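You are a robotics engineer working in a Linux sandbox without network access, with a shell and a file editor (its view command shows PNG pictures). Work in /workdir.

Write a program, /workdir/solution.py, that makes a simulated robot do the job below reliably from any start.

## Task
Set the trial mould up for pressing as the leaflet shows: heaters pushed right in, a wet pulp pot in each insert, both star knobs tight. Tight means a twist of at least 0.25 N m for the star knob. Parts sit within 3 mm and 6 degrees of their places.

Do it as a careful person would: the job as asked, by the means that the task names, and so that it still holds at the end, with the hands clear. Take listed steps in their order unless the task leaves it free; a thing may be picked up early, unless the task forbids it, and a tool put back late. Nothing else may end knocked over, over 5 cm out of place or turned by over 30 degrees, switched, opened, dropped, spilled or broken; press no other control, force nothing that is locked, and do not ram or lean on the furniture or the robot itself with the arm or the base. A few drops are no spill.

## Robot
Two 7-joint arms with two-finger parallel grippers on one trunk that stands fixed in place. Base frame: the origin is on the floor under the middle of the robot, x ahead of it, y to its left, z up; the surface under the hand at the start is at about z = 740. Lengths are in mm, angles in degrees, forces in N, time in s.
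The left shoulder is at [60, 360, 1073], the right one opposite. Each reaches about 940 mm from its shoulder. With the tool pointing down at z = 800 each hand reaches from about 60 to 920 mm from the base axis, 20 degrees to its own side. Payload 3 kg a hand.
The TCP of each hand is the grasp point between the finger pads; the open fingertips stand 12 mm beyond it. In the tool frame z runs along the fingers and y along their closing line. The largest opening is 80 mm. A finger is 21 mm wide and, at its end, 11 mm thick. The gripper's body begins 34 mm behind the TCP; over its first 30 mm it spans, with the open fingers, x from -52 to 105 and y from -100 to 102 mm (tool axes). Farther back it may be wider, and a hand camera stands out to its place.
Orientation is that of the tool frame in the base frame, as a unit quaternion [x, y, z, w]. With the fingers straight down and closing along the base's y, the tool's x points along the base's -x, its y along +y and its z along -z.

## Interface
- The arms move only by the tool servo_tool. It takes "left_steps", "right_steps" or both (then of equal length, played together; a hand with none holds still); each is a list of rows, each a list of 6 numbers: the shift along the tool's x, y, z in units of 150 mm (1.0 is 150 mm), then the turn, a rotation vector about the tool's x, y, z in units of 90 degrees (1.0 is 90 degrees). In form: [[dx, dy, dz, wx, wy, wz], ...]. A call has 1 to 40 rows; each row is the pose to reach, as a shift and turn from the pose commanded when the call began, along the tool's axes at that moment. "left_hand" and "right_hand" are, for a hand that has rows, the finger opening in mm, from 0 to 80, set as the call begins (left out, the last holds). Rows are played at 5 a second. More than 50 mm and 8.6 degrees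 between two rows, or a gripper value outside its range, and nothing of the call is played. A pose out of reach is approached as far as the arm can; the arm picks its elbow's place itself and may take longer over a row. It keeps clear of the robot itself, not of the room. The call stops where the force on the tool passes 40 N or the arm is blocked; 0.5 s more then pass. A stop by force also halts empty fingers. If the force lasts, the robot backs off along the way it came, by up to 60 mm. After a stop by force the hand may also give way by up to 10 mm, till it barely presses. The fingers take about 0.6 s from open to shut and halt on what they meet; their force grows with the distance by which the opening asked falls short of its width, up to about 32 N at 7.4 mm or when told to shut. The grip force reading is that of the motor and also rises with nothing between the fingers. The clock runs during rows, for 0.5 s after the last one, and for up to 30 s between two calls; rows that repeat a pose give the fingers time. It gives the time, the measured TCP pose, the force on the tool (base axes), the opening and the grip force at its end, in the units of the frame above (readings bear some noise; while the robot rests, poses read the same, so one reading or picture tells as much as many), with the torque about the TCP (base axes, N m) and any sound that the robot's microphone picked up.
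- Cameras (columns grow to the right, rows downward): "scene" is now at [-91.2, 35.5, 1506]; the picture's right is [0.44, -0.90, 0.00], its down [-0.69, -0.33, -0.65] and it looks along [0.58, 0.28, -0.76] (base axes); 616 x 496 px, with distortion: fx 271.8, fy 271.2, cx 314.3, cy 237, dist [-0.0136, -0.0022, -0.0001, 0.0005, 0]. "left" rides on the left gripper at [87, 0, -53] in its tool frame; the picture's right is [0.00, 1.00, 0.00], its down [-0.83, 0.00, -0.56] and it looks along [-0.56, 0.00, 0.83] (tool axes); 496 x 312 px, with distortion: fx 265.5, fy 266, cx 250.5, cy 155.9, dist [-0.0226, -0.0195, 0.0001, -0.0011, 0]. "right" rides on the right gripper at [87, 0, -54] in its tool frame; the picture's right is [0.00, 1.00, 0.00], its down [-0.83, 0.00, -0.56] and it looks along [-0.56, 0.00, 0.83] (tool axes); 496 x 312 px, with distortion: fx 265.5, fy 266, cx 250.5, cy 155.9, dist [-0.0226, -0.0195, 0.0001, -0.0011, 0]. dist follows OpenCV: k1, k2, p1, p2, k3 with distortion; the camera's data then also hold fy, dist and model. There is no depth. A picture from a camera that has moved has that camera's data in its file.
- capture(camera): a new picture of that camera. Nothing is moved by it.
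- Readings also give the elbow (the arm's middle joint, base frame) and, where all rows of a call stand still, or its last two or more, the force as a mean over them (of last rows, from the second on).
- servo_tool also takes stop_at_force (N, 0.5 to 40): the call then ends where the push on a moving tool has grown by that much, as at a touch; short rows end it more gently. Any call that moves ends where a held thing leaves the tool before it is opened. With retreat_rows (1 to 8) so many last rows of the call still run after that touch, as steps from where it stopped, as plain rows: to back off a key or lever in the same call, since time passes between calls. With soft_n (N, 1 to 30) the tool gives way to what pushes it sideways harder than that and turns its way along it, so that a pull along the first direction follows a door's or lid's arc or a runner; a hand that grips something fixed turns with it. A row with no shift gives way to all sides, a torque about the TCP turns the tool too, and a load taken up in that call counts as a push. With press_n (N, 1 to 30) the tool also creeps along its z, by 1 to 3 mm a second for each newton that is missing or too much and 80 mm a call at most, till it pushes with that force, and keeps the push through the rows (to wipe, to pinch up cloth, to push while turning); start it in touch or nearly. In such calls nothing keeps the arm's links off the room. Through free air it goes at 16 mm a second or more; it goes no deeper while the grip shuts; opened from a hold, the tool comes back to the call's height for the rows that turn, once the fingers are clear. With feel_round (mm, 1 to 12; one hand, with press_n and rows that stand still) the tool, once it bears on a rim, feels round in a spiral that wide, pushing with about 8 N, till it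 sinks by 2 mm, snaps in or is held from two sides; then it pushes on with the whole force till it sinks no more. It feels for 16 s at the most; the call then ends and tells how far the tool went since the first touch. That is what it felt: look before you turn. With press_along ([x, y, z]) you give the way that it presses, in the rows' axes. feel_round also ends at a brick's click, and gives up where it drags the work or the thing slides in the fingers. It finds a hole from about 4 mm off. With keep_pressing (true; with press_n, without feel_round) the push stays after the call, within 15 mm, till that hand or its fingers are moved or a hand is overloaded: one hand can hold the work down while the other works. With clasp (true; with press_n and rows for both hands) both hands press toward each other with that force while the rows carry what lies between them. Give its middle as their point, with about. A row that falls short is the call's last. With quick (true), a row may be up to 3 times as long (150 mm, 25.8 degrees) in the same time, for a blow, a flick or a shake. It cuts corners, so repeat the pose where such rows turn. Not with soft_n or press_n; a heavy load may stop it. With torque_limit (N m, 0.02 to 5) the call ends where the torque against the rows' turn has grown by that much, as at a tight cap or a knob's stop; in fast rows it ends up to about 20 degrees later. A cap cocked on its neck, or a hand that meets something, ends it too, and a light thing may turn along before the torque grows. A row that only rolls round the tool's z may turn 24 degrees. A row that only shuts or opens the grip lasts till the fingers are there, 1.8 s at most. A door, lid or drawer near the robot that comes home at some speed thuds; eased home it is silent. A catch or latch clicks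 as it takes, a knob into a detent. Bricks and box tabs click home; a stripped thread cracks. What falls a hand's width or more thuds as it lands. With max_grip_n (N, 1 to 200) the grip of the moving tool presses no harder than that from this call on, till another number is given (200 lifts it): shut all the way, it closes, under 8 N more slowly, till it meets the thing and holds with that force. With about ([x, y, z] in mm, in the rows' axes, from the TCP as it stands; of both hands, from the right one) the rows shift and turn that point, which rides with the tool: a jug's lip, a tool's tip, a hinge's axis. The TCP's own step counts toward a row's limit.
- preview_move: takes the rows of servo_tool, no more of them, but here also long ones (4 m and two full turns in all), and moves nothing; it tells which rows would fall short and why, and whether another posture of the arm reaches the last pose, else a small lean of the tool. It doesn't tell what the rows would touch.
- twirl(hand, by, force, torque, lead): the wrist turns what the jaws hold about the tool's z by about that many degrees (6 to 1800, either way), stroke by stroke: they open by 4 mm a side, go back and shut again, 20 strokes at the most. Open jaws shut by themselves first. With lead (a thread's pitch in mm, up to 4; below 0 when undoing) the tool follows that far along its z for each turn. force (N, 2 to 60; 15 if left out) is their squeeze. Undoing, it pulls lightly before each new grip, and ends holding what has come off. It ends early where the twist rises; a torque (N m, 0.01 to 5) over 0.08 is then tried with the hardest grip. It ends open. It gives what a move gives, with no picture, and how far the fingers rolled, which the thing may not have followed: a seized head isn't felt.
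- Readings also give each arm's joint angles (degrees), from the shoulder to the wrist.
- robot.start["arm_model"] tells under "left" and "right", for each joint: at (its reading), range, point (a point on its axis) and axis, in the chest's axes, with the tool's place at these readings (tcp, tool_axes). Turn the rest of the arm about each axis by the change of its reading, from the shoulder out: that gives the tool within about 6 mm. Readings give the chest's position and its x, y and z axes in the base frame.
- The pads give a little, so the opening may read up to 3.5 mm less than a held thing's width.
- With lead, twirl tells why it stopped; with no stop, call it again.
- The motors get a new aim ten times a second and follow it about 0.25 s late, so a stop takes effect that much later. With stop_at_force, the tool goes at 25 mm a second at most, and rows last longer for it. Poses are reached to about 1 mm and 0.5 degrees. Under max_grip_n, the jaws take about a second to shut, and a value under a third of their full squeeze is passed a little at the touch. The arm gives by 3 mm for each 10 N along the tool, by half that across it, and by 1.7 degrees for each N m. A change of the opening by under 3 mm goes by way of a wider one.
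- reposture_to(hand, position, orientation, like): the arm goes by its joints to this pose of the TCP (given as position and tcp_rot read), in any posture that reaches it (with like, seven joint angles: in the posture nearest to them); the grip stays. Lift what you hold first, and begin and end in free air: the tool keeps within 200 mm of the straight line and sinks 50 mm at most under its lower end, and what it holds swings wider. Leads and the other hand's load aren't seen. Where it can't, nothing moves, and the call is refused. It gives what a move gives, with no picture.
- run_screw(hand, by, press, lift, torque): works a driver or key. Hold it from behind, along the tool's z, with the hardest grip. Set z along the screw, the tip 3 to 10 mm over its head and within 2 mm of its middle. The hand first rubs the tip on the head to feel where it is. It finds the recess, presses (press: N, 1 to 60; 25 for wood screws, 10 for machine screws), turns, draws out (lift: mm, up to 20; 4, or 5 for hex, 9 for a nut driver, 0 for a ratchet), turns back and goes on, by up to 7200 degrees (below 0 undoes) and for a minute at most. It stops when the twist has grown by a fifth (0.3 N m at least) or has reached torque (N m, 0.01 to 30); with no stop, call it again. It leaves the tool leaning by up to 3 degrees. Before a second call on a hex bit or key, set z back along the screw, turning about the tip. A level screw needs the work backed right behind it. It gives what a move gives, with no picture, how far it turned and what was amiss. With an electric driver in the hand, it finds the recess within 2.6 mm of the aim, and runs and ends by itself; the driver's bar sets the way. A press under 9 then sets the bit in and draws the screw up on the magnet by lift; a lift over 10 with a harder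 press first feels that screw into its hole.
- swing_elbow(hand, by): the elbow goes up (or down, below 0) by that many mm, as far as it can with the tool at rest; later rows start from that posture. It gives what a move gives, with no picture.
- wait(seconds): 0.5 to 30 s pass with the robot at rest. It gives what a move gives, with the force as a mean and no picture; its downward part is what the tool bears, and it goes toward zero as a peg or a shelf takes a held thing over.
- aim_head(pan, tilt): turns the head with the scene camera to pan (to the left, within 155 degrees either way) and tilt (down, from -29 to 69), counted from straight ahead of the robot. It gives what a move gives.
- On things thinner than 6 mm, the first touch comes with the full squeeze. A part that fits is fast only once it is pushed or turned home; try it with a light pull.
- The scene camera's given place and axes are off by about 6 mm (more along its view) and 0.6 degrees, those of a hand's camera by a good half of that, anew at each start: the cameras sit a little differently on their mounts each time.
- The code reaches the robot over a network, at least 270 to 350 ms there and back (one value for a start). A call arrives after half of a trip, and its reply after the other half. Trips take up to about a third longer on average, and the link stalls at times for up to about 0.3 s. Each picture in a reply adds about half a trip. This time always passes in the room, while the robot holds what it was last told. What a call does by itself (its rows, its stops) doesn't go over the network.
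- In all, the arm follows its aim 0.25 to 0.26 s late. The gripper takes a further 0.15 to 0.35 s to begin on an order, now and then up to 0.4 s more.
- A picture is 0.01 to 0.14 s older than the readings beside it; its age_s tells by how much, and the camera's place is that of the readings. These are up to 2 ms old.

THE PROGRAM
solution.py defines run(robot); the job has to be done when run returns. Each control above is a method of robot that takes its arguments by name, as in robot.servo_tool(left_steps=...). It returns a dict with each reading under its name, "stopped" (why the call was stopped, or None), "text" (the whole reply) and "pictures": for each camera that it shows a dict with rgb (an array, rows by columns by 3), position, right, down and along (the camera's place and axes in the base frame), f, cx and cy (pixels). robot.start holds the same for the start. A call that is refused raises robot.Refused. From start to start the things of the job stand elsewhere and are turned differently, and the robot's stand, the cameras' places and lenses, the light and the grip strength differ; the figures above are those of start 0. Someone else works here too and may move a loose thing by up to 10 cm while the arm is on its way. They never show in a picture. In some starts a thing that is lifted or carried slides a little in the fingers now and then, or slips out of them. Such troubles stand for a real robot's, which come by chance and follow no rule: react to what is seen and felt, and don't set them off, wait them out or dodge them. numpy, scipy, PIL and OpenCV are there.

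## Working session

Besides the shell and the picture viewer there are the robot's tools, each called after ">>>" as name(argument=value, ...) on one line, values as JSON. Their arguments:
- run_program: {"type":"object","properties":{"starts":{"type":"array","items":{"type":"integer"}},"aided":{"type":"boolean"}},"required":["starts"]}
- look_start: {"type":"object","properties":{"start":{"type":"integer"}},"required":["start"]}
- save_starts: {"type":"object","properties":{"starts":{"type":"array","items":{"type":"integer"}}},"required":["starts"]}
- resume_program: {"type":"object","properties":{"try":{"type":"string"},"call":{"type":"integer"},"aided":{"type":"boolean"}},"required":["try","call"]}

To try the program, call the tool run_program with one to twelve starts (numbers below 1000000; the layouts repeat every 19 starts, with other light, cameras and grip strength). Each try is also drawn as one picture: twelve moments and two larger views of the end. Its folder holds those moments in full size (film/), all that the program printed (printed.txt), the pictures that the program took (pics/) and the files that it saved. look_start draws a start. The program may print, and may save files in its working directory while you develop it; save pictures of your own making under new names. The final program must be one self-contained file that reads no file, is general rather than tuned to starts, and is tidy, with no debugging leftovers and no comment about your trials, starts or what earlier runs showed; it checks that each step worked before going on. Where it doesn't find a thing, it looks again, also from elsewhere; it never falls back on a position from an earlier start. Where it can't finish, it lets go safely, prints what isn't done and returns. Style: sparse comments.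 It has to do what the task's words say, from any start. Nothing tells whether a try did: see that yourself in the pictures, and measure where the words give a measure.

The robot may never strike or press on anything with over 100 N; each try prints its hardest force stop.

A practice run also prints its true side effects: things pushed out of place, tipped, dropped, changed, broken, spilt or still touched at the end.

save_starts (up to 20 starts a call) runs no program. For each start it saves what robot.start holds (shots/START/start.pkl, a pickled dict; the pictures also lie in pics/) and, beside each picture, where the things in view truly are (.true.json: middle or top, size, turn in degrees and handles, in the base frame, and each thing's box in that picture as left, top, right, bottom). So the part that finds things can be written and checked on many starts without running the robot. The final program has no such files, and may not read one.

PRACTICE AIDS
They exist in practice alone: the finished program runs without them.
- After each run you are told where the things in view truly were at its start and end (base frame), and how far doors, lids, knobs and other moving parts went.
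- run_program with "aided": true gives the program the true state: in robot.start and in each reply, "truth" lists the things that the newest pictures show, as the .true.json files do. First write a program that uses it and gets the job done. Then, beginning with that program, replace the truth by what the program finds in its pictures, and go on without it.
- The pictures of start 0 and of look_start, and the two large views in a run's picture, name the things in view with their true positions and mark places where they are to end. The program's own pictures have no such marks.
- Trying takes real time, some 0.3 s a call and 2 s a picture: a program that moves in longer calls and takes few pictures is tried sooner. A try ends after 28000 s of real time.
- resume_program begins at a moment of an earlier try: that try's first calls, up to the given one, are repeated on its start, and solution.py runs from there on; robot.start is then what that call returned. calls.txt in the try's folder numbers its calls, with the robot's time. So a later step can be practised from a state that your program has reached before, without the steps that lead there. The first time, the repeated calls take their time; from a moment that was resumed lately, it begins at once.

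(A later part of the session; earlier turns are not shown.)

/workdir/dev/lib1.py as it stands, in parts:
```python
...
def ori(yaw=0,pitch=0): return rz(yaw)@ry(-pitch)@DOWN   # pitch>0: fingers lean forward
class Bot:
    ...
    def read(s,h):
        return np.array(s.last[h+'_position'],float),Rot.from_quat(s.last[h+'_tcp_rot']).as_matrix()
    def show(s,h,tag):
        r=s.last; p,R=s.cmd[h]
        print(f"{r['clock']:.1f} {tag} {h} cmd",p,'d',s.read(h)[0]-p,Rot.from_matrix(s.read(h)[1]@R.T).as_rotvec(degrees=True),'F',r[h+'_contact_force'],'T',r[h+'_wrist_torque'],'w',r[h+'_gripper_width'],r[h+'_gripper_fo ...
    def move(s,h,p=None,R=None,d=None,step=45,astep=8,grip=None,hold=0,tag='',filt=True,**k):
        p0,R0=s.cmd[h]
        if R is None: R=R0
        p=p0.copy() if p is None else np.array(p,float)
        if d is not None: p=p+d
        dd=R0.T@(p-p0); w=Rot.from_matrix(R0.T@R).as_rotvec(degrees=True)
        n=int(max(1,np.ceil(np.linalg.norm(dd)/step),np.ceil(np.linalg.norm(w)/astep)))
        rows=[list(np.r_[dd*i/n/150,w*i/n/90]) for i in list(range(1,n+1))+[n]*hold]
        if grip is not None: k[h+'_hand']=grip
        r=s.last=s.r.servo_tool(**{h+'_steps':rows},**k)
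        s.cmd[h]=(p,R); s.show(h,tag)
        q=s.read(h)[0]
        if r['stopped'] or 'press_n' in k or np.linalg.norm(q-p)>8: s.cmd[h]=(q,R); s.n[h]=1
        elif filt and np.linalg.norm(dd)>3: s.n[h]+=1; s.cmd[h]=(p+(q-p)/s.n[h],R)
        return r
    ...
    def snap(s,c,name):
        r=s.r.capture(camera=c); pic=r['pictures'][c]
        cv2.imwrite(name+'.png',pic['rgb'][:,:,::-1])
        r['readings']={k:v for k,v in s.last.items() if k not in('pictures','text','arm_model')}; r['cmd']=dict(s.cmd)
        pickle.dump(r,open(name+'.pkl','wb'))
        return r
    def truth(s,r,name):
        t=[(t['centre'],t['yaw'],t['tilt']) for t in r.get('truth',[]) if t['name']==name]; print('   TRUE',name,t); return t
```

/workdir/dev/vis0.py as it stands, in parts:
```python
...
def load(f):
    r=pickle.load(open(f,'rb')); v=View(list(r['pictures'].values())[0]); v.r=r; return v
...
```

View /workdir/start0/pics/000_scene.png

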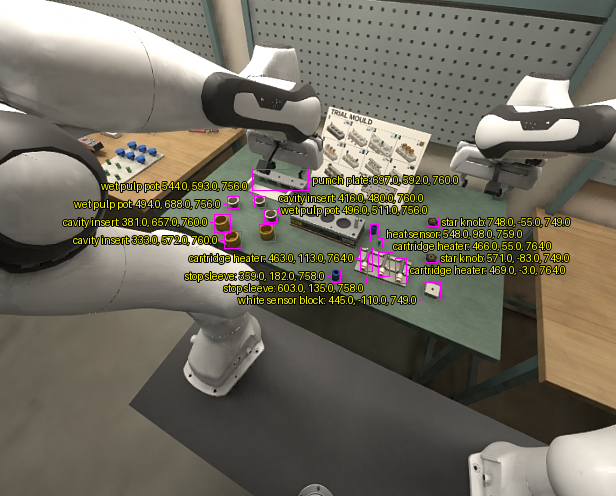

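```bash
cd /workdir; ls runs/004_start8 runs/005_start8 runs/006_start8 tmp; python3 - <<'E'
import json
for s in range(19):
    T={}
    for c in('scene','left','right'):
        for t in json.load(open(f'shots/{s}/pics/000_{c}.true.json'))['things']:
            T[(t['name'],tuple(t['centre']))]=t
    print(s)
    by={}
    for (n,c),t in T.items(): by.setdefault(n,[]).append((int(c[0]),int(c[1]),int(c[2]),int(t['yaw']),t['tilt']))
    for n,v in by.items(): print('   ',n[:16],v if n in('punch plate','cartridge heater','mould leaflet') else [a[:2] for a in v])
E
```

```text
runs/004_start8:
base_front.pkl
base_front.png
base_front2.pkl
base_front2.png
base_top.pkl
base_top.png
base_top2.pkl
base_top2.png
calls.txt
film
film.png
heat_f.pkl
heat_f.png
heat_side.pkl
heat_side.png
heat_top.pkl
heat_top.png
ins_side.pkl
ins_side.png
ins_top.pkl
ins_top.png
knob.pkl
knob.png
knob2.pkl
knob2.png
pics
plate_side.pkl
plate_side.png
plate_top.pkl
plate_top.png
pot_side.pkl
pot_side.png
pot_top.pkl
pot_top.png
printed.txt
sensor.pkl
sensor.png
sleeve.pkl
sleeve.png
solution.py

runs/005_start8:
calls.txt
film
film.png
left_0.pkl
left_0.png
left_1.pkl
left_1.png
left_10.pkl
left_10.png
left_11.pkl
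left_11.png
left_2.pkl
left_2.png
left_3.pkl
left_3.png
left_4.pkl
left_4.png
left_5.pkl
left_5.png
left_6.pkl
left_6.png
left_7.pkl
left_7.png
left_8.pkl
left_8.png
left_9.pkl
left_9.png
pics
printed.txt
right_0.pkl
right_0.png
right_1.pkl
right_1.png
right_10.pkl
right_10.png
right_11.pkl
right_11.png
right_2.pkl
right_2.png
right_3.pkl
right_3.png
right_4.pkl
right_4.png
right_5.pkl
right_5.png
right_6.pkl
right_6.png
right_7.pkl
right_7.png
right_8.pkl
right_8.png
right_9.pkl
right_9.png
solution.py

runs/006_start8:
calls.txt
film
film.png
fing_0.pkl
fing_0.png
fing_1.pkl
fing_1.png
fing_2.pkl
fing_2.png
fing_3.pkl
fing_3.png
left_0.pkl
left_0.png
left_1.pkl
left_1.png
left_10.pkl
left_10.png
left_11.pkl
left_11.png
left_12.pkl
left_12.png
left_13.pkl
left_13.png
left_14.pkl
left_14.png
left_15.pkl
left_15.png
left_16.pkl
left_16.png
left_17.pkl
left_17.png
left_18.pkl
left_18.png
left_19.pkl
left_19.png
left_2.pkl
left_2.png
left_20.pkl
left_20.png
left_21.pkl
left_21.png
left_22.pkl
left_22.png
left_3.pkl
left_3.png
left_4.pkl
left_4.png
left_5.pkl
left_5.png
left_6.pkl
left_6.png
left_7.pkl
left_7.png
left_8.pkl
left_8.png
left_9.pkl
left_9.png
pics
printed.txt
solution.py

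tmp:
a.png
b.png
ba.py
ba2.py
ba3.py
ba_poses.pkl
ba_poses2.pkl
c.png
d.png
l800.png
l870.png
l940.png
ov0.png
ov1.png
ov2.png
ov3.png
trk.py
trk2.py
0
    cartridge heater [(463, 113, 764, -87, 90), (466, 55, 764, -87, 90), (469, -3, 764, -87, 90)]
    cavity insert [(333, 572), (416, 480), (381, 657)]
    wet pulp pot [(496, 511), (544, 593), (494, 688)]
    heat sensor [(548, 98)]
    punch plate [(697, 592, 760, -90, 0)]
    stop sleeve [(603, 135), (359, 182)]
    star knob [(748, -55), (571, -83)]
    white sensor blo [(445, -110)]
1
    cartridge heater [(536, -7, 764, -55, 90), (569, -55, 764, -55, 90), (603, -102, 764, -55, 90)]
    cavity insert [(461, 432), (460, 507), (431, 596)]
    wet pulp pot [(475, 312), (571, 420), (552, 627)]
    heat sensor [(432, 161)]
    punch plate [(630, 637, 758, -82, 65)]
    stop sleeve [(494, 167), (741, -95)]
    star knob [(574, -259), (827, -118)]
    mould base [(605, 200)]
2
    cartridge heater [(482, -78, 764, -96, 90), (476, -135, 764, -96, 90), (470, -193, 764, -96, 90)]
    cavity insert [(491, 305), (443, 507), (480, 597)]
    wet pulp pot [(465, 191), (569, 461), (601, 576)]
    heat sensor [(733, -219)]
    punch plate [(746, 460, 763, 86, 2)]
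    stop sleeve [(459, -318), (648, -73)]
    star knob [(635, -363), (766, -272)]
    white sensor blo [(495, -260)]
3
    cartridge heater [(483, -67, 764, -78, 90), (495, -124, 764, -78, 90), (507, -181, 764, -78, 90)]
    cavity insert [(481, 271), (446, 394), (421, 474)]
    wet pulp pot [(583, 384), (559, 461), (548, 538)]
    heat sensor [(743, -175)]
    punch plate [(640, 647, 760, -10, 0)]
    stop sleeve [(519, 13), (393, -63)]
    star knob [(625, -294), (671, -104)]
    mould base [(605, 150)]
4
    cartridge heater [(334, -52, 764, -91, 90), (333, -110, 764, -91, 90), (332, -168, 764, -91, 90)]
    cavity insert [(377, 169), (347, 388), (301, 504)]
    wet pulp pot [(455, 282), (421, 483), (416, 564)]
    heat sensor [(311, -315)]
    punch plate [(634, 348, 760, 95, 0)]
    stop sleeve [(545, -125), (627, 60)]
    star knob [(482, -271), (654, -217)]
    white sensor blo [(395, -310)]
5
    cartridge heater [(423, 38, 764, -100, 90), (413, -19, 764, -100, 90), (403, -76, 764, -100, 90)]
    cavity insert [(411, 327), (394, 445), (381, 635)]
    wet pulp pot [(489, 440), (564, 476), (579, 602)]
    heat sensor [(673, 96)]
    punch plate [(707, 523, 759, 80, 69)]
    stop sleeve [(518, 70), (380, 170)]
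    star knob [(615, -72), (659, -144)]
    mould base [(555, 250)]
6
    cartridge heater [(444, 146, 764, -76, 90), (457, 89, 764, -76, 90), (471, 33, 764, -76, 90)]
    cavity insert [(419, 540), (478, 690), (425, 789)]
    wet pulp pot [(496, 412), (578, 707), (612, 794)]
    heat sensor [(758, -111)]
    punch plate [(721, 687, 767, -86, 0)]
    stop sleeve [(788, 339), (472, -159)]
    star knob [(644, -19), (748, 42)]
    mould base [(605, 350)]
7
    cartridge heater [(416, -25, 764, -94, 90), (412, -83, 764, -94, 90), (408, -141, 764, -94, 90)]
    cavity insert [(367, 367), (317, 496), (328, 665)]
    wet pulp pot [(482, 402), (485, 517), (455, 651)]
    heat sensor [(518, -148)]
    punch plate [(648, 469, 760, -90, 0)]
    stop sleeve [(354, 213), (318, 49)]
    star knob [(464, -240), (574, -266)]
    mould base [(505, 200)]
8
    cartridge heater [(395, -108, 764, -89, 90), (396, -166, 764, -89, 90), (397, -224, 764, -89, 90)]
    cavity insert [(354, 228), (324, 374), (393, 568)]
    wet pulp pot [(486, 283), (396, 370), (393, 453)]
    heat sensor [(482, -229)]
    punch plate [(615, 397, 763, -70, 3)]
    stop sleeve [(543, -74), (360, 118)]
    star knob [(533, -320), (620, -208)]
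    mould leaflet [(790, 6, 873, -86, 0)]
9
    cartridge heater [(549, -43, 764, -86, 90), (553, -101, 764, -86, 90), (558, -159, 764, -86, 90)]
    cavity insert [(531, 310), (484, 413), (547, 645)]
    wet pulp pot [(572, 430), (488, 564), (703, 647)]
    heat sensor [(651, -159)]
    punch plate [(759, 431, 763, -177, 2)]
    stop sleeve [(470, 88), (790, 217)]
    star knob [(709, -282), (833, -242)]
    white sensor blo [(545, -260)]
10
    cartridge heater [(552, 24, 764, -97, 90), (545, -33, 764, -97, 90), (538, -91, 764, -97, 90)]
    cavity insert [(468, 440), (424, 544), (451, 687)]
    wet pulp pot [(608, 485), (575, 572), (539, 671)]
    heat sensor [(493, 127)]
    punch plate [(749, 576, 763, -5, 2)]
    stop sleeve [(709, -179), (695, 109)]
    star knob [(576, -166), (650, -57)]
    white sensor blo [(495, -160)]
11
    cartridge heater [(585, -98, 764, -101, 90), (573, -155, 764, -101, 90), (562, -212, 764, -101, 90)]
    cavity insert [(450, 201), (462, 444), (433, 595)]
    wet pulp pot [(515, 346), (560, 448), (554, 581)]
    heat sensor [(702, -73)]
    punch plate [(705, 376, 767, -102, 0)]
    stop sleeve [(731, -136), (787, -21)]
    star knob [(734, -371), (571, -308)]
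    white sensor blo [(495, -310)]
12
    cartridge heater [(457, 25, 764, -86, 90), (461, -33, 764, -86, 90), (466, -91, 764, -86, 90)]
    cavity insert [(402, 384), (377, 497), (366, 663)]
    wet pulp pot [(480, 469), (476, 558), (508, 640)]
    heat sensor [(441, 112)]
    punch plate [(687, 422, 760, 79, 0)]
    stop sleeve [(653, 154), (575, -31)]
    star knob [(549, -162), (779, -86)]
    mould base [(555, 250)]
13
    cartridge heater [(343, 37, 764, -73, 90), (360, -18, 764, -73, 90), (377, -74, 764, -73, 90)]
    cavity insert [(356, 238), (319, 443), (339, 536)]
    wet pulp pot [(401, 321), (451, 476), (464, 605)]
    heat sensor [(663, -324)]
    punch plate [(647, 513, 760, -76, 0)]
    stop sleeve [(633, -63), (607, -5)]
    star knob [(497, -315), (704, -148)]
    white sensor blo [(395, -260)]
14
    cartridge heater [(383, -120, 764, -99, 90), (374, -177, 764, -99, 90), (365, -235, 764, -99, 90)]
    cavity insert [(380, 323), (325, 413), (348, 590)]
    wet pulp pot [(353, 207), (422, 396), (463, 557)]
    heat sensor [(691, -183)]
    punch plate [(626, 475, 763, -123, 2)]
    stop sleeve [(542, -114), (521, -249)]
    star knob [(395, -391), (752, -326)]
    mould base [(505, 100)]
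15
    cartridge heater [(362, -31, 764, -82, 90), (369, -89, 764, -82, 90), (377, -146, 764, -82, 90)]
    cavity insert [(387, 268), (372, 380), (511, 646)]
    wet pulp pot [(489, 377), (421, 472), (417, 585)]
    heat sensor [(660, 5)]
    punch plate [(642, 447, 758, -105, 65)]
    stop sleeve [(709, -184), (580, -56)]
    star knob [(485, -220), (551, -241)]
    mould base [(505, 150)]
16
    cartridge heater [(399, -58, 764, -103, 90), (385, -115, 764, -103, 90), (372, -171, 764, -103, 90)]
    cavity insert [(336, 330), (337, 440), (476, 523)]
    wet pulp pot [(463, 352), (476, 438), (486, 650)]
    heat sensor [(438, -366)]
    punch plate [(618, 127, 760, -88, 0)]
    stop sleeve [(676, -185), (555, -195)]
    star knob [(470, -309), (616, -124)]
    mould base [(505, 150)]
17
    cartridge heater [(404, 98, 764, -86, 90), (408, 40, 764, -86, 90), (412, -18, 764, -86, 90)]
    cavity insert [(431, 392), (380, 527), (394, 677)]
    wet pulp pot [(427, 306), (580, 423), (537, 574)]
    heat sensor [(784, -76)]
    punch plate [(653, 639, 766, 93, 5)]
    stop sleeve [(637, -74), (539, -297)]
    star knob [(562, -181), (577, -107)]
    mould base [(555, 200)]
18
    cartridge heater [(495, 45, 764, -68, 90), (516, -9, 764, -68, 90), (538, -63, 764, -68, 90)]
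    cavity insert [(411, 434), (398, 513), (383, 669)]
    wet pulp pot [(510, 429), (501, 549), (506, 689)]
    heat sensor [(456, 131)]
    punch plate [(685, 612, 765, 43, 5)]
    stop sleeve [(670, 227), (655, -118)]
    star knob [(521, -164), (715, -193)]
    mould base [(555, 250)]
```

```bash
cd /workdir; python3 - <<'E'
s=open('dev/lib1.py').read()
s=s.replace("if r['stopped'] or 'press_n' in k or np.linalg.norm(q-p)>8: s.cmd[h]=(q,R); s.n[h]=1",
"if r['stopped'] or 'press_n' in k or np.linalg.norm(q-p)>8: s.cmd[h]=(q,R if np.linalg.norm(w)<1 else s.read(h)[1]); s.n[h]=1")
s+='''    def rep(s,h,p,R,tag='rep'):
        s.last=s.r.reposture_to(hand=h,position=[float(a) for a in p],orientation=[float(a) for a in Rot.from_matrix(R).as_quat()],like=s.last[h+'_joint angles'] if h+'_joint angles' in s.last else s.last[h+'_joints'])
        s.cmd[h]=(np.array(p,float),R); s.n[h]=20; s.show(h,tag)
def V(*a): return np.array(a,float)
'''
open('dev/lib1.py','w').write(s)
import pickle
d=pickle.load(open('shots/8/start.pkl','rb')); print([k for k in d])
E
cat > dev/ex8.py <<'E'
def run(robot):
    b=Bot(robot); X,Y=505,100
    def see(h,name,what): return b.truth(b.snap(h,name),what)
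    def near(t,c): return V(*min(t,key=lambda q:np.hypot(q[0][0]-c[0],q[0][1]-c[1]))[0])
    b.move('right',[450,-500,1000],ori())
    h='left'
    b.move(h,[500,200,950],ori()); b.move(h,[450,228,900]); b.rep(h,[400,228,900],ori())
    for k,(x,y,off) in enumerate(((354,228,0),(324,374,1.5),(393,568,3))):
        c=V(x,y,771); t=V(X,Y+64*(k-1),809)
        b.move(h,c+[0,0,60],ori(0),grip=72); b.move(h,c,hold=1); b.move(h,grip=0,hold=4,tag='grip insert'); b.move(h,d=V(0,0,10),step=5); b.move(h,c+[0,0,125],step=25,hold=1)
        b.move(h,t+[0,0,87],ori(-90),step=30); b.rep(h,t+[0,off,40],ori(-90)); b.move(h,t+[0,off,20],hold=2); see(h,f'ins_above{k}','cavity insert')
        b.move(h,t+[0,off,-6],step=3,stop_at_force=8,tag='insert in'); see(h,f'ins_in{k}','cavity insert')
        if b.cmd[h][0][2]>t[2]+4:
            b.move(h,hold=1,press_n=12,feel_round=5,tag='feel'); see(h,f'ins_feel{k}','cavity insert')
        b.move(h,d=V(0,0,-10),step=2,stop_at_force=20,tag='insert push')
        b.move(h,grip=66,hold=3); b.move(h,d=V(0,0,82)); see(h,f'ins_done{k}','cavity insert')
    for k,(x,y,f) in enumerate(((486,283,4),(396,370,4),(393,453,4))):
        c=V(x,y,777); t=V(X,Y+64*(k-1),826)
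        b.move(h,c+[0,0,122],ori(-90),grip=64); b.rep(h,c+[0,0,30],ori(-90)); b.move(h,c,hold=1); b.move(h,grip=0,hold=8,max_grip_n=f,tag='grip pot'); b.move(h,c+[0,0,122],hold=1); see(h,f'pot_grip{k}','wet pulp pot')
        b.move(h,t+[0,0,74],ori(-90)); b.move(h,t+[0,1.5*k,30],hold=2); see(h,f'pot_above{k}','wet pulp pot')
        b.move(h,t+[0,1.5*k,-3],step=4,stop_at_force=3,tag='pot in'); see(h,f'pot_in{k}','wet pulp pot')
        b.move(h,grip=64,hold=5); b.move(h,d=V(0,0,70),max_grip_n=200); see(h,f'pot_done{k}','wet pulp pot')
    for k,(x,y) in enumerate(((360,118),(543,-74))):
        c=V(x,y,771); t=V(X,Y+110*(1-2*k),821)
        b.move(h,c+[0,0,129],ori(-90),grip=45); b.rep(h,c+[0,0,30],ori(-90)); b.move(h,c,hold=1); b.move(h,grip=0,hold=4,tag='grip sleeve'); b.move(h,c+[0,0,129],hold=1)
        b.move(h,t+[0,0,79],ori(-90)); b.move(h,t+[0,2.5*k,62],hold=2); see(h,f'sl_above{k}','stop sleeve')
        b.move(h,t+[0,2.5*k,-4],step=4,stop_at_force=8,tag='sleeve in'); see(h,f'sl_in{k}','stop sleeve')
        if b.cmd[h][0][2]>t[2]+4:
            b.move(h,hold=1,press_n=10,feel_round=5,tag='feel'); see(h,f'sl_feel{k}','stop sleeve')
            b.move(h,t+[0,0,-4]+(b.cmd[h][0]-t)*[1,1,0],step=4,stop_at_force=8,tag='sleeve in')
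        b.move(h,grip=45,hold=3); b.move(h,d=V(0,0,80))
    c=V(615,397,783)
    b.move(h,c+[0,0,117],ori(-70),grip=70); b.rep(h,c+[0,0,40],ori(-70)); see(h,'plate0','punch plate'); b.move(h,c,step=10,stop_at_force=5,hold=1); b.move(h,grip=0,hold=4,tag='grip plate'); see(h,'plate1','punch plate'); b.move(h,d=V(0,0,10),step=5); b.move(h,c+[0,0,125],step=25,hold=1,tag='lift plate'); see(h,'plate2','punch plate')
    t=V(X,Y,831)
    b.move(h,t+[0,0,76],ori(-90),step=30); b.move(h,t+[0,0,34],step=15,hold=2); q=see(h,'plate3','punch plate')
    b.move(h,t+[0,0,-5],step=3,stop_at_force=10,tag='plate in'); see(h,'plate4','punch plate')
    b.move(h,d=V(0,0,-10),step=2,stop_at_force=20,tag='plate push'); see(h,'plate5','punch plate')
    b.move(h,grip=66,hold=3); b.move(h,d=V(0,0,100)); see(h,'plate6','punch plate')
    b.move(h,[450,500,1000],ori())
E
cat dev/lib1.py dev/ex8.py > solution.py
```

```text
['stopped', 'text', 'clock', 'left_position', 'left_tcp_rot', 'left_contact_force', 'left_wrist_torque', 'left_gripper_width', 'left_gripper_force', 'left_joint angles', 'left_elbow', 'right_position', 'right_tcp_rot', 'right_contact_force', 'right_wrist_torque', 'right_gripper_width', 'right_gripper_force', 'right_joint angles', 'right_elbow', 'chest position', 'chest axes', 'head pan, tilt', 'pictures']
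```

>>> run_program(starts=[8], aided=true)

```text
start 8: the program ran to its end; ended at 264 s after 141 calls; force stops 11, the hardest at 42 N; side effects: mo pot1 is still touched; picture: runs/010_start8/film.png
truly, at the start (base frame, mm): cartridge heater middle [395.0, -108.0, 764.0], turned -89.0 degrees; cavity insert middle [354.0, 228.0, 760.0], turned 20.0 degrees; wet pulp pot middle [486.0, 283.0, 756.0], turned 177.0 degrees; cartridge heater middle [396.0, -166.0, 764.0], turned -89.0 degrees; cavity insert middle [324.0, 374.0, 760.0], turned 86.0 degrees; wet pulp pot middle [396.0, 370.0, 756.0], turned -96.0 degrees; cartridge heater middle [397.0, -224.0, 764.0], turned -89.0 degrees; cavity insert middle [393.0, 568.0, 760.0], turned -122.0 degrees; wet pulp pot middle [393.0, 453.0, 756.0], turned -107.0 degrees; heat sensor middle [482.0, -229.0, 759.0], turned -40.0 degrees; punch plate middle [615.0, 397.0, 763.0], turned -70.0 degrees; stop sleeve middle [543.0, -74.0, 758.0], turned -59.0 degrees; stop sleeve middle [360.0, 118.0, 758.0], turned -41.0 degrees; star knob middle [533.0, -320.0, 749.0], turned -107.0 degrees; star knob middle [620.0, -208.0, 749.0], turned 94.0 degrees; mould leaflet middle [790.0, 6.0, 873.0], turned -86.0 degrees
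truly, at the end (base frame, mm): cartridge heater middle [395.0, -108.0, 764.0], turned -89.0 degrees; cartridge heater middle [396.0, -166.0, 764.0], turned -89.0 degrees; wet pulp pot middle [448.0, 500.0, 983.0], turned -11.0 degrees; cartridge heater middle [397.0, -224.0, 764.0], turned -89.0 degrees; wet pulp pot middle [505.0, 168.0, 796.0], turned -106.0 degrees; heat sensor middle [482.0, -229.0, 759.0], turned -40.0 degrees; stop sleeve middle [509.0, -9.0, 810.0], turned -59.0 degrees; star knob middle [533.0, -320.0, 749.0], turned -107.0 degrees; star knob middle [620.0, -208.0, 749.0], turned 94.0 degrees; white sensor block middle [395.0, -310.0, 749.0], turned -90.0 degrees; white heater cradle middle [399.0, -165.0, 752.0], turned -89.0 degrees
hardest at 42 N']
229.4 rep left cmd [615. 397. 823.] d [ 0.3 -1.2 -0.4] [ 0.1 -0.1  0.1] F [-0.1, 0.1, 0.4] T [-0.01, -0.01, 0.02] w 70.1 0.0 ['stops so far: 11, the hardest at 42 N']
   TRUE punch plate [([615.0, 397.0, 763.0], -70.0, 3)]
232.6  left cmd [615. 397. 783.] d [-0.6  0.7  0.2] [ 0.2 -0.1  0.1] F [0.2, 0.0, -0.9] T [0.0, 0.0, 0.0] w 70.1 0.0 ['stops so far: 11, the hardest at 42 N']
234.9 grip plate left cmd [615. 397. 783.] d [-0.7  0.6 -0.3] [ 0.  -0.2  0.1] F [-0.3, 0.4, 0.1] T [0.01, -0.01, 0.0] w 47.7 27.5 ['stops so far: 11, the hardest at 42 N']
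   TRUE punch plate [([615.0, 397.0, 763.0], -70.0, 3)]
236.6  left cmd [615. 397. 793.] d [-1.2  0.4 -0. ] [ 0.  -0.2  0.1] F [0.6, 0.0, -5.1] T [0.02, 0.0, -0.01] w 47.7 27.4 ['stops so far: 11, the hardest at 42 N']
239.2 lift plate left cmd [615. 397. 908.] d [ 0.5 -0.8 -0.2] [-0.   0.2  0. ] F [0.3, -0.2, 0.4] T [0.02, -0.01, -0.01] w 0.0 21.1 ['stops so far: 11, the hardest at 42 N', 'stopped in row 6 (left hand): the held thing left the tool; the commanded pose is now the measured one']
   TRUE punch plate [([613.0, 395.0, 763.0], -75.0, 2)]
242.8  left cmd [505. 100. 907.] d [-0.2  0.6  0. ] [0.2 0.2 0.2] F [0.0, -0.1, 0.4] T [-0.03, 0.01, 0.0] w 0.0 21.4 ['stops so far: 11, the hardest at 42 N']
244.7  left cmd [505. 100. 865.] d [ 2.3 -0.1  0.8] [0.2 0.3 0.2] F [-0.1, -0.2, 0.5] T [0.02, 0.03, 0.01] w 0.0 21.0 ['stops so far: 11, the hardest at 42 N']
   TRUE punch plate [([613.0, 395.0, 763.0], -75.0, 2)]
248.8 plate in left cmd [505. 100. 826.] d [ 0.8 -0.7 -1.1] [0.2 0.3 0.2] F [0.6, 0.5, 0.3] T [0.02, -0.01, 0.0] w 0.0 20.8 ['stops so far: 11, the hardest at 42 N']
   TRUE punch plate [([613.0, 395.0, 763.0], -75.0, 2)]
251.2 plate push left cmd [505.2  99.8 815.7] d [-0.2 -0.1 -1.1] [0.2 0.3 0.2] F [0.5, 0.0, -0.7] T [-0.01, -0.04, 0.01] w 0.0 20.9 ['stops so far: 11, the hardest at 42 N']
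   TRUE punch plate [([613.0, 395.0, 763.0], -75.0, 2)]
258.2  left cmd [505.2  99.8 815.5] d [-0.3 -0.2 -0.9] [0.2 0.3 0.2] F [0.6, 0.3, 0.8] T [-0.04, -0.02, 0.0] w 10.0 0.0 ['stops so far: 11, the hardest at 42 N']
259.6  left cmd [505.2  99.8 915.5] d [ 0.5  0.2 -1. ] [0.  0.  0.2] F [-0.4, -0.2, 0.1] T [0.02, -0.02, 0.0] w 10.1 0.1 ['stops so far: 11, the hardest at 42 N']
   TRUE punch plate [([613.0, 395.0, 763.0], -75.0, 2)]
263.5  left cmd [ 450.  500. 1000.] d [-0.7  0.7  0.6] [0.  0.1 0.2] F [-0.1, 0.0, -0.3] T [-0.03, -0.03, 0.0] w 10.5 0.0 ['stops so far: 11, the hardest at 42 N']
```

```bash
cd /workdir; python3 - <<'E'
import re
for l in open('runs/010_start8/printed.txt'):
    l=re.sub(r"'stops so far[^']*',? ?",'',l.rstrip())
    if re.match(r'[\d.]+  left',l) and 'stopped' not in l: continue
    print(re.sub(r'\s+',' ',l)[:330])
E
```

```text
1.6 right cmd [ 450. -500. 1000.] d [-0.2 0.6 -0.9] [ 0.1 -0.1 0.1] F [0.2, -0.2, -0.1] T [-0.02, -0.02, 0.01] w 80.0 0.1
6.0 rep left cmd [400. 228. 900.] d [-1. 0.7 0.3] [ 0. -0.1 0. ] F [0.4, -0.6, -0.3] T [-0.02, -0.01, 0.04] w 80.2 0.0
11.7 grip insert left cmd [354. 228. 771.] d [ 0.4 0.2 -0.2] [0. 0. 0.] F [0.6, -0.4, -0.8] T [-0.01, 0.0, 0.02] w 51.9 26.8
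16.0 left cmd [354. 228. 896.] d [-0.4 -0.2 -0.6] [0. 0. 0.] F [0.4, -0.8, -0.4] T [-0.01, -0.03, 0.0] w 0.2 18.7 ['heard: thud', 'stopped in row 6 (left hand): the held thing left the tool; the commanded pose is now the measured one']
20.5 rep left cmd [505. 36. 849.] d [ 0.2 -0.4 -0.2] [-0.4 0.1 0.2] F [-0.3, 0.7, 0.4] T [0.0, -0.01, 0.02] w 0.2 18.3
 TRUE cavity insert [([359.0, 292.0, 760.0], 14.0, 0), ([324.0, 374.0, 760.0], 86.0, 0), ([393.0, 568.0, 760.0], -122.0, 0)]
25.1 insert in left cmd [505. 36. 803.] d [ 0.6 -0.1 0.8] [-0.4 0.1 0.2] F [0.2, -1.2, 0.0] T [-0.02, -0.02, -0.02] w 0.2 18.7
 TRUE cavity insert [([359.0, 292.0, 760.0], 14.0, 0), ([324.0, 374.0, 760.0], 86.0, 0), ([393.0, 568.0, 760.0], -122.0, 0)]
27.6 insert push left cmd [505. 36. 793.] d [ 1. -0.8 8.9] [-1.5 -0.7 -0.3] F [-4.8, 1.7, 17.3] T [-0.79, -0.14, -0.09] w 0.2 18.2
36.0 left cmd [506. 35.2 883.9] d [ -1.5 1. -83. ] [-1.1 -0.8 -0.1] F [-0.1, 0.1, -2.1] T [0.05, -0.14, 0.02] w 27.1 0.0 ['stopped in row 2 (left hand): the force on the tool passed its limit at 40 N (the readings are from after the stop); the commanded pose is now the mea']
 TRUE cavity insert [([359.0, 292.0, 760.0], 14.0, 0), ([324.0, 374.0, 760.0], 86.0, 0), ([393.0, 568.0, 760.0], -122.0, 0)]
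37.8 left cmd [324. 374. 831.] d [ 184.3 -333. -25.8] [ 0.4 -3.8 -86.5] F [0.7, 0.1, 0.0] T [0.01, 0.0, -0.03] w 26.6 0.1 ['stopped in row 2 (left hand): the force on the tool passed its limit at 42 N (the readings are from after the stop); the commanded pose is now the mea']
39.3 left cmd [324. 374. 771.] d [ 140.4 -259.9 35.4] [-1.4 -0.4 0.1] F [0.7, -0.8, 1.3] T [0.09, 0.06, 0.03] w 26.6 0.1 ['stopped in row 4 (left hand): the force on the tool passed its limit at 40 N (the readings are from after the stop); the commanded pose is now the mea']
41.7 grip insert left cmd [464.4 114.1 806.4] d [ 0.3 2.5 -0.2] [-1.2 -0.4 0.1] F [-0.2, 0.2, -0.4] T [-0.02, 0.01, -0.02] w 0.1 21.1 []
51.5 rep left cmd [505. 101.5 849. ] d [ 1.4 0.6 -0.4] [ 0.1 0.1 -0.2] F [-0.4, -0.3, 0.6] T [0.07, 0.01, 0.03] w 0.1 21.1 []
 TRUE cavity insert [([359.0, 292.0, 760.0], 14.0, 0), ([324.0, 374.0, 760.0], 86.0, 0), ([393.0, 568.0, 760.0], -122.0, 0)]
56.2 insert in left cmd [505. 101.5 803. ] d [-0.3 -0.2 -0.4] [ 0.1 0.1 -0.2] F [0.2, -0.5, 0.4] T [-0.01, -0.01, -0.02] w 0.1 21.1 []
 TRUE cavity insert [([359.0, 292.0, 760.0], 14.0, 0), ([324.0, 374.0, 760.0], 86.0, 0), ([393.0, 568.0, 760.0], -122.0, 0)]
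58.6 insert push left cmd [505. 101.5 793. ] d [-1. -0.8 -1.1] [-0. 0.2 -0.2] F [0.3, 0.1, 0.0] T [0.0, -0.01, -0.01] w 0.1 20.9 []
66.2 left cmd [495.9 102.7 875.2] d [ -0.1 0.2 -81.7] [ 0.1 0.9 -0.8] F [-0.1, 0.3, 0.8] T [-0.02, 0.07, -0.21] w 26.4 0.1 ['stopped in row 2 (left hand): the force on the tool passed its limit at 41 N (the readings are from after the stop); the commanded pose is now the mea']
 TRUE cavity insert [([359.0, 292.0, 760.0], 14.0, 0), ([324.0, 374.0, 760.0], 86.0, 0), ([393.0, 568.0, 760.0], -122.0, 0)]
68.1 left cmd [393. 568. 831.] d [ 102.8 -462.6 -37. ] [ -1.1 -0.6 -87.6] F [1.0, -0.9, 0.7] T [0.03, 0.01, 0.27] w 25.5 0.1 ['stopped in row 2 (left hand): the force on the tool passed its limit at 42 N (the readings are from after the stop); the commanded pose is now the mea']
69.3 left cmd [393. 568. 771.] d [ 102.1 -461. 24.1] [-0.9 -0.4 -0.2] F [1.1, -3.3, -0.1] T [0.04, 0.01, 0.09] w 24.4 0.2 ['stopped in row 2 (left hand): the force on the tool passed its limit at 42 N (the readings are from after the stop); the commanded pose is now the mea']
71.7 grip insert left cmd [495.1 107. 795.1] d [-0.1 0.5 0. ] [-1.1 -0.4 -0.2] F [-0.4, 0.0, -0.8] T [0.0, -0.04, 0.01] w 0.0 20.3 []
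83.4 rep left cmd [505. 167. 849.] d [ 0.7 1. -0.2] [-0.3 -0. -0. ] F [0.3, 0.4, -0.1] T [-0.01, 0.0, -0.02] w 0.0 21.1 []
 TRUE cavity insert [([359.0, 292.0, 760.0], 14.0, 0), ([324.0, 374.0, 760.0], 86.0, 0), ([393.0, 568.0, 760.0], -122.0, 0)]
88.1 insert in left cmd [505. 167. 803.] d [ 0.8 -0.9 0.5] [-0.3 -0. -0. ] F [-0.3, 0.5, -0.1] T [-0.04, -0.04, -0.02] w 0.0 20.5 []
 TRUE cavity insert [([359.0, 292.0, 760.0], 14.0, 0), ([324.0, 374.0, 760.0], 86.0, 0), ([393.0, 568.0, 760.0], -122.0, 0)]
90.4 insert push left cmd [505. 167. 793.] d [-0.6 1.2 -0.1] [-0.3 -0. -0. ] F [0.7, 0.0, -0.2] T [0.02, -0.01, 0.0] w 0.0 20.9 []
98.0 left cmd [505. 167. 875.] d [ -6.8 0.8 -81.3] [-0.1 0.6 -0.2] F [1.1, 0.2, 0.0] T [-0.04, 0.04, 0.07] w 26.9 0.1 ['stopped in row 2 (left hand): the force on the tool passed its limit at 40 N (the readings are from after the stop); the commanded pose is now the mea']
 TRUE cavity insert [([359.0, 292.0, 760.0], 14.0, 0), ([324.0, 374.0, 760.0], 86.0, 0), ([393.0, 568.0, 760.0], -122.0, 0)]
99.7 left cmd [486. 283. 899.] d [ 12. -113.1 -103.4] [-1. 0.6 -0.6] F [5.4, 0.3, 0.1] T [0.0, 0.23, -0.19] w 26.8 0.1 ['stopped in row 2 (left hand): the force on the tool passed its limit at 41 N (the readings are from after the stop); the commanded pose is now the mea']
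101.0 rep left cmd [486. 283. 807.] d [ 12. -112.4 -10.1] [-2.1 0.6 -1.6] F [0.9, -2.8, -1.1] T [0.01, -0.04, 0.07] w 26.7 0.1 ['stopped (left hand): the force on the tool passed its limit at 40 N (the readings are from after the stop); the commanded pose is now the measured one']
102.2 left cmd [486. 283. 777.] d [ 12.1 -114.2 16.2] [-1.9 0.3 -1.9] F [-5.4, -1.3, 0.6] T [-0.1, -0.31, -0.06] w 26.8 0.1 ['stopped in row 2 (left hand): the force on the tool passed its limit at 40 N (the readings are from after the stop); the commanded pose is now the mea']
106.9 grip pot left cmd [498.1 168.8 793.2] d [ 0.4 0.3 -1.4] [-2.4 0.4 -1.7] F [-0.4, 0.1, 0.9] T [-0.01, 0.0, 0.02] w 0.0 14.1 []
108.2 left cmd [486. 283. 899.] d [ 10.3 -102.5 -88.5] [-2.1 0.5 -2.4] F [-1.0, -3.5, -0.4] T [0.1, -0.05, -0.02] w 0.0 14.7 ['stopped in row 3 (left hand): the force on the tool passed its limit at 40 N (the readings are from after the stop); the commanded pose is now the mea']
 TRUE wet pulp pot [([486.0, 283.0, 756.0], 177.0, 0), ([396.0, 370.0, 756.0], -96.0, 0), ([393.0, 453.0, 756.0], -107.0, 0)]
 TRUE wet pulp pot [([486.0, 283.0, 756.0], 177.0, 0), ([396.0, 370.0, 756.0], -96.0, 0), ([393.0, 453.0, 756.0], -107.0, 0)]
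115.2 pot in left cmd [505. 36. 823.] d [-0.5 -2. 0.2] [-2.3 0.4 -2.4] F [0.3, 0.7, 0.5] T [-0.02, 0.02, 0.01] w 0.0 15.2 []
 TRUE wet pulp pot [([486.0, 283.0, 756.0], 177.0, 0), ([396.0, 370.0, 756.0], -96.0, 0), ([393.0, 453.0, 756.0], -107.0, 0)]
 TRUE wet pulp pot [([486.0, 283.0, 756.0], 177.0, 0), ([396.0, 370.0, 756.0], -96.0, 0), ([393.0, 453.0, 756.0], -107.0, 0)]
124.4 rep left cmd [396. 370. 807.] d [-0.6 -0.8 -1.1] [ 0.1 -0.2 -0.2] F [-0.1, -0.3, 0.6] T [-0.01, -0.02, -0.01] w 64.4 0.1 []
130.1 grip pot left cmd [396. 370. 777.] d [-0.6 -0.6 0. ] [ 0. -0.2 -0. ] F [-0.5, -0.3, 0.3] T [-0.01, 0.03, -0.03] w 47.4 5.8 []
 TRUE wet pulp pot [([486.0, 283.0, 756.0], 177.0, 0), ([395.0, 370.0, 878.0], -97.0, 0), ([393.0, 453.0, 756.0], -107.0, 0)]
 TRUE wet pulp pot [([486.0, 283.0, 756.0], 177.0, 0), ([505.0, 103.0, 836.0], -97.0, 0), ([393.0, 453.0, 756.0], -107.0, 0)]
139.2 pot in left cmd [505. 101.5 823. ] d [ 0.3 -1.1 0.1] [ 0. -0.3 0.1] F [-0.3, 0.6, 0.5] T [0.01, -0.01, 0.01] w 47.4 6.5 []
 TRUE wet pulp pot [([486.0, 283.0, 756.0], 177.0, 0), ([505.0, 102.0, 803.0], -97.0, 0), ([393.0, 453.0, 756.0], -107.0, 0)]
 TRUE wet pulp pot [([486.0, 283.0, 756.0], 177.0, 0), ([505.0, 102.0, 796.0], -97.0, 0), ([393.0, 453.0, 756.0], -107.0, 0)]
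148.4 rep left cmd [393. 453. 807.] d [ 0.3 -0.6 -0.9] [ 0. -0.2 0.1] F [0.3, 0.4, 0.1] T [-0.01, -0.01, 0.02] w 64.2 0.1 []
154.0 grip pot left cmd [392.9 453. 777. ] d [-1.6 -0.7 -0.6] [ 0. -0.2 0.1] F [0.1, 0.2, 0.7] T [0.0, 0.02, 0.02] w 46.6 3.4 []
 TRUE wet pulp pot [([486.0, 283.0, 756.0], 177.0, 0), ([505.0, 102.0, 796.0], -97.0, 0), ([392.0, 454.0, 879.0], -106.0, 0)]
 TRUE wet pulp pot [([486.0, 283.0, 756.0], 177.0, 0), ([505.0, 102.0, 796.0], -97.0, 0), ([505.0, 167.0, 835.0], -106.0, 0)]
164.6 pot in left cmd [505. 167. 823.] d [-1.7 -0.2 -0.9] [ 0. -0.3 0.1] F [-0.2, 0.2, 0.0] T [0.01, 0.02, -0.02] w 46.6 3.5 []
 TRUE wet pulp pot [([486.0, 283.0, 756.0], 177.0, 0), ([505.0, 102.0, 796.0], -97.0, 0), ([505.0, 168.0, 803.0], -106.0, 0)]
 TRUE wet pulp pot [([486.0, 283.0, 756.0], 177.0, 0), ([505.0, 102.0, 796.0], -97.0, 0), ([505.0, 168.0, 796.0], -106.0, 0)]
172.5 rep left cmd [360. 118. 801.] d [ 0. 0.2 -0.2] [ 0.1 -0.1 -0. ] F [0.3, -0.2, 0.3] T [0.02, 0.02, 0.0] w 45.2 0.1 []
176.0 grip sleeve left cmd [360. 118. 771.] d [-0.5 0.9 0.4] [ 0. -0.2 -0. ] F [-0.9, 0.4, -0.8] T [0.0, -0.02, 0.02] w 23.5 27.0 []
 TRUE stop sleeve [([543.0, -74.0, 758.0], -59.0, 0), ([505.0, 209.0, 870.0], -42.0, 0)]
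182.9 sleeve in left cmd [505. 210. 817.] d [ 0.6 0.6 62.1] [-0.1 -0.1 0.2] F [0.4, -0.1, 0.3] T [0.02, 0.0, 0.04] w 23.5 27.6 ["stopped in row 4 (left hand): the force on the tool changed by as much as was asked; the commanded pose now lies on the row's line, as far along as th"]
 TRUE stop sleeve [([543.0, -74.0, 758.0], -59.0, 0), ([505.0, 209.0, 865.0], -42.0, 0)]
193.5 feel left cmd [505.6 210.6 879.1] d [ -6.2 6. -56.4] [ 0.2 0. -0.2] F [-0.5, 0.0, 1.8] T [0.0, 0.03, 0.01] w 23.5 26.5 ['the left tool went since the first touch: [-5.7, 6.9, -55.3]', 'stopped in row 2 (left hand): it sank and bears again, or is held from two sides; the commanded pose is now the measured one']
 TRUE stop sleeve [([543.0, -74.0, 758.0], -59.0, 0), ([499.0, 216.0, 810.0], -42.0, 0)]
195.5 sleeve in left cmd [499.4 216.6 817. ] d [0.1 0.1 5.7] [ 0.2 -0.2 -0.2] F [0.3, -0.2, -0.3] T [0.01, 0.01, -0.01] w 23.5 26.6 ["stopped in row 2 (left hand): the force on the tool changed by as much as was asked; the commanded pose now lies on the row's line, as far along as th"]
203.9 rep left cmd [543. -74. 801.] d [-0.6 0.7 -0.1] [ 0. -0.2 -0.2] F [0.0, 0.7, 0.1] T [0.0, -0.01, 0.0] w 44.4 0.0 []
207.4 grip sleeve left cmd [543. -74. 771.] d [-0.5 0.2 -0.1] [ 0.2 -0.2 -0.2] F [-0.2, 0.1, -0.4] T [0.02, -0.01, -0.01] w 24.1 27.0 []
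 TRUE stop sleeve [([505.0, -7.0, 870.0], -59.0, 0), ([500.0, 216.0, 810.0], -42.0, 0)]
214.5 sleeve in left cmd [505. -7.5 817. ] d [ 0.2 -0.2 51. ] [ 0. -0.2 -0.2] F [0.4, -0.1, 0.0] T [-0.01, 0.01, 0.01] w 24.1 27.4 ["stopped in row 6 (left hand): the force on the tool changed by as much as was asked; the commanded pose now lies on the row's line, as far along as th"]
 TRUE stop sleeve [([506.0, -7.0, 856.0], -59.0, 0), ([500.0, 216.0, 810.0], -42.0, 0)]
219.8 feel left cmd [505.2 -7.7 868. ] d [ 3.6 -1.3 -8.7] [ 0.5 0.5 -0.2] F [1.0, 0.3, 0.3] T [-0.02, 0.02, -0.01] w 24.1 26.8 ['the left tool went since the first touch: [3.2, -2.1, -9.3]', 'stopped in row 2 (left hand): it sank and bears again, or is held from two sides; the commanded pose is now the measured one']
 TRUE stop sleeve [([509.0, -9.0, 847.0], -59.0, 1), ([500.0, 216.0, 810.0], -42.0, 0)]
221.8 sleeve in left cmd [508.8 -9. 817. ] d [ 0. -0.1 42.3] [ 0.5 0.5 -0.2] F [-0.7, 0.1, 0.5] T [-0.02, 0.0, -0.03] w 24.1 27.1 ["stopped in row 3 (left hand): the force on the tool changed by as much as was asked; the commanded pose now lies on the row's line, as far along as th"]
229.4 rep left cmd [615. 397. 823.] d [ 0.3 -1.2 -0.4] [ 0.1 -0.1 0.1] F [-0.1, 0.1, 0.4] T [-0.01, -0.01, 0.02] w 70.1 0.0 []
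 TRUE punch plate [([615.0, 397.0, 763.0], -70.0, 3)]
234.9 grip plate left cmd [615. 397. 783.] d [-0.7 0.6 -0.3] [ 0. -0.2 0.1] F [-0.3, 0.4, 0.1] T [0.01, -0.01, 0.0] w 47.7 27.5 []
 TRUE punch plate [([615.0, 397.0, 763.0], -70.0, 3)]
239.2 lift plate left cmd [615. 397. 908.] d [ 0.5 -0.8 -0.2] [-0. 0.2 0. ] F [0.3, -0.2, 0.4] T [0.02, -0.01, -0.01] w 0.0 21.1 ['stopped in row 6 (left hand): the held thing left the tool; the commanded pose is now the measured one']
 TRUE punch plate [([613.0, 395.0, 763.0], -75.0, 2)]
 TRUE punch plate [([613.0, 395.0, 763.0], -75.0, 2)]
248.8 plate in left cmd [505. 100. 826.] d [ 0.8 -0.7 -1.1] [0.2 0.3 0.2] F [0.6, 0.5, 0.3] T [0.02, -0.01, 0.0] w 0.0 20.8 []
 TRUE punch plate [([613.0, 395.0, 763.0], -75.0, 2)]
251.2 plate push left cmd [505.2 99.8 815.7] d [-0.2 -0.1 -1.1] [0.2 0.3 0.2] F [0.5, 0.0, -0.7] T [-0.01, -0.04, 0.01] w 0.0 20.9 []
 TRUE punch plate [([613.0, 395.0, 763.0], -75.0, 2)]
 TRUE punch plate [([613.0, 395.0, 763.0], -75.0, 2)]
```

View /workdir/runs/010_start8/film.png

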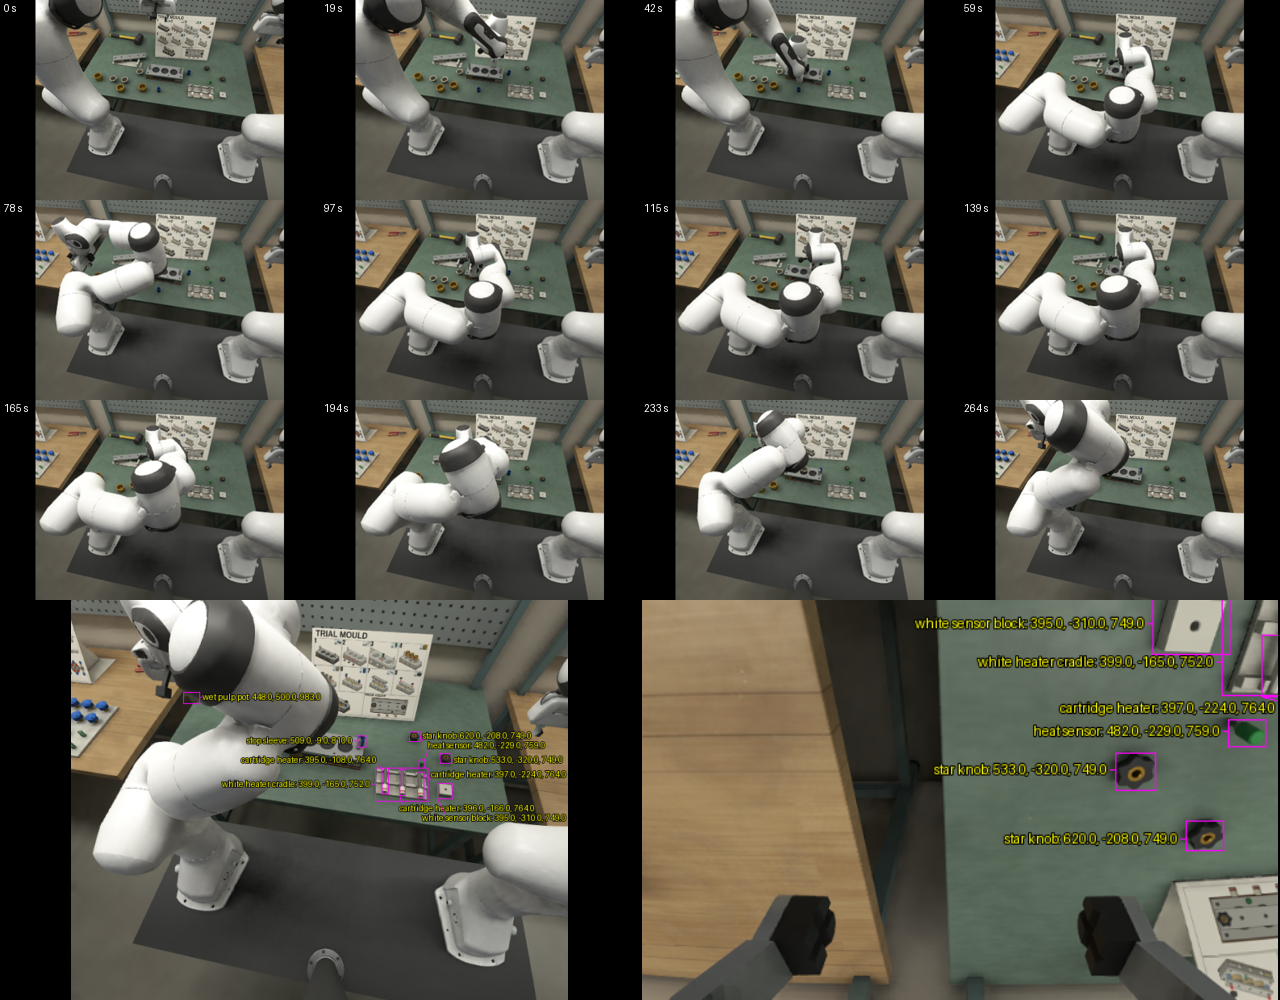

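```bash
cd /workdir; cat > dev/pr.py <<'E'
import re,sys
allv=len(sys.argv)>2
for l in open(sys.argv[1]+'/printed.txt'):
    l=re.sub(r"'stops so far[^']*',? ?",'',l.rstrip())
    if not allv and re.match(r'[\d.]+  (left|right)',l) and 'stopped' not in l and 'heard' not in l: continue
    print(re.sub(r'\s+',' ',l)[:330])
E
cat > dev/ex9.py <<'E'
def run(robot):
    b=Bot(robot); X,Y=505,100
    def see(h,name,what): return b.truth(b.snap(h,name),what)
    def near(t,c): return V(*min(t,key=lambda q:np.hypot(q[0][0]-c[0],q[0][1]-c[1]))[0])
    h='left'
    b.move(h,[500,300,950],ori()); b.move(h,[450,228,900])
    c=V(354,228,773)
    b.move(h,c+[0,0,60],ori(0),grip=72); b.move(h,c,hold=1); b.move(h,grip=0,hold=4,tag='grip insert')
    for i in range(6): b.move(h,d=V(0,0,-2),hold=1,tag='push')
    b.move(h,grip=72,hold=3); b.move(h,c-[0,0,3]); b.move(h,grip=0,hold=4,tag='grip insert')
    for i in range(3):
        b.move(h,d=V(0,0,40),step=5,tag='lift slow'); see(h,f'a{i}','cavity insert')
    if b.last[h+'_gripper_width']>30:
        b.move(h,c+[0,0,8],step=20,tag='down'); see(h,f'b','cavity insert'); b.move(h,c+[0,0,120],step=25,hold=2,tag='fast up'); see(h,f'c','cavity insert')
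    if b.last[h+'_gripper_width']>30:
        b.move(h,c+[0,0,8],step=20); b.move(h,d=V(0,0,-20),step=4,stop_at_force=4)
    b.move(h,grip=72,hold=3); b.move(h,c+[0,0,120])
    c=V(615,397,783)
    b.move(h,c+[0,0,117],ori(-70),grip=70); b.move(h,c,hold=1); b.move(h,grip=0,hold=4,tag='grip plate'); see(h,'plate1','punch plate')
    for i in range(3):
        b.move(h,d=V(0,0,40),step=5,tag='lift slow'); see(h,f'p{i}','punch plate')
    if b.last[h+'_gripper_width']>30:
        b.move(h,c+[0,0,15],step=20,tag='down'); see(h,f'pb','punch plate'); b.move(h,c+[0,0,120],step=25,hold=2,tag='fast up'); see(h,f'pc','punch plate')
    if b.last[h+'_gripper_width']>30:
        b.move(h,c+[0,0,15],step=20); b.move(h,d=V(0,0,-20),step=4,stop_at_force=4)
    b.move(h,grip=72,hold=3); b.move(h,c+[0,0,120])
E
cat dev/lib1.py dev/ex9.py > solution.py
```

```text
(no output)
```

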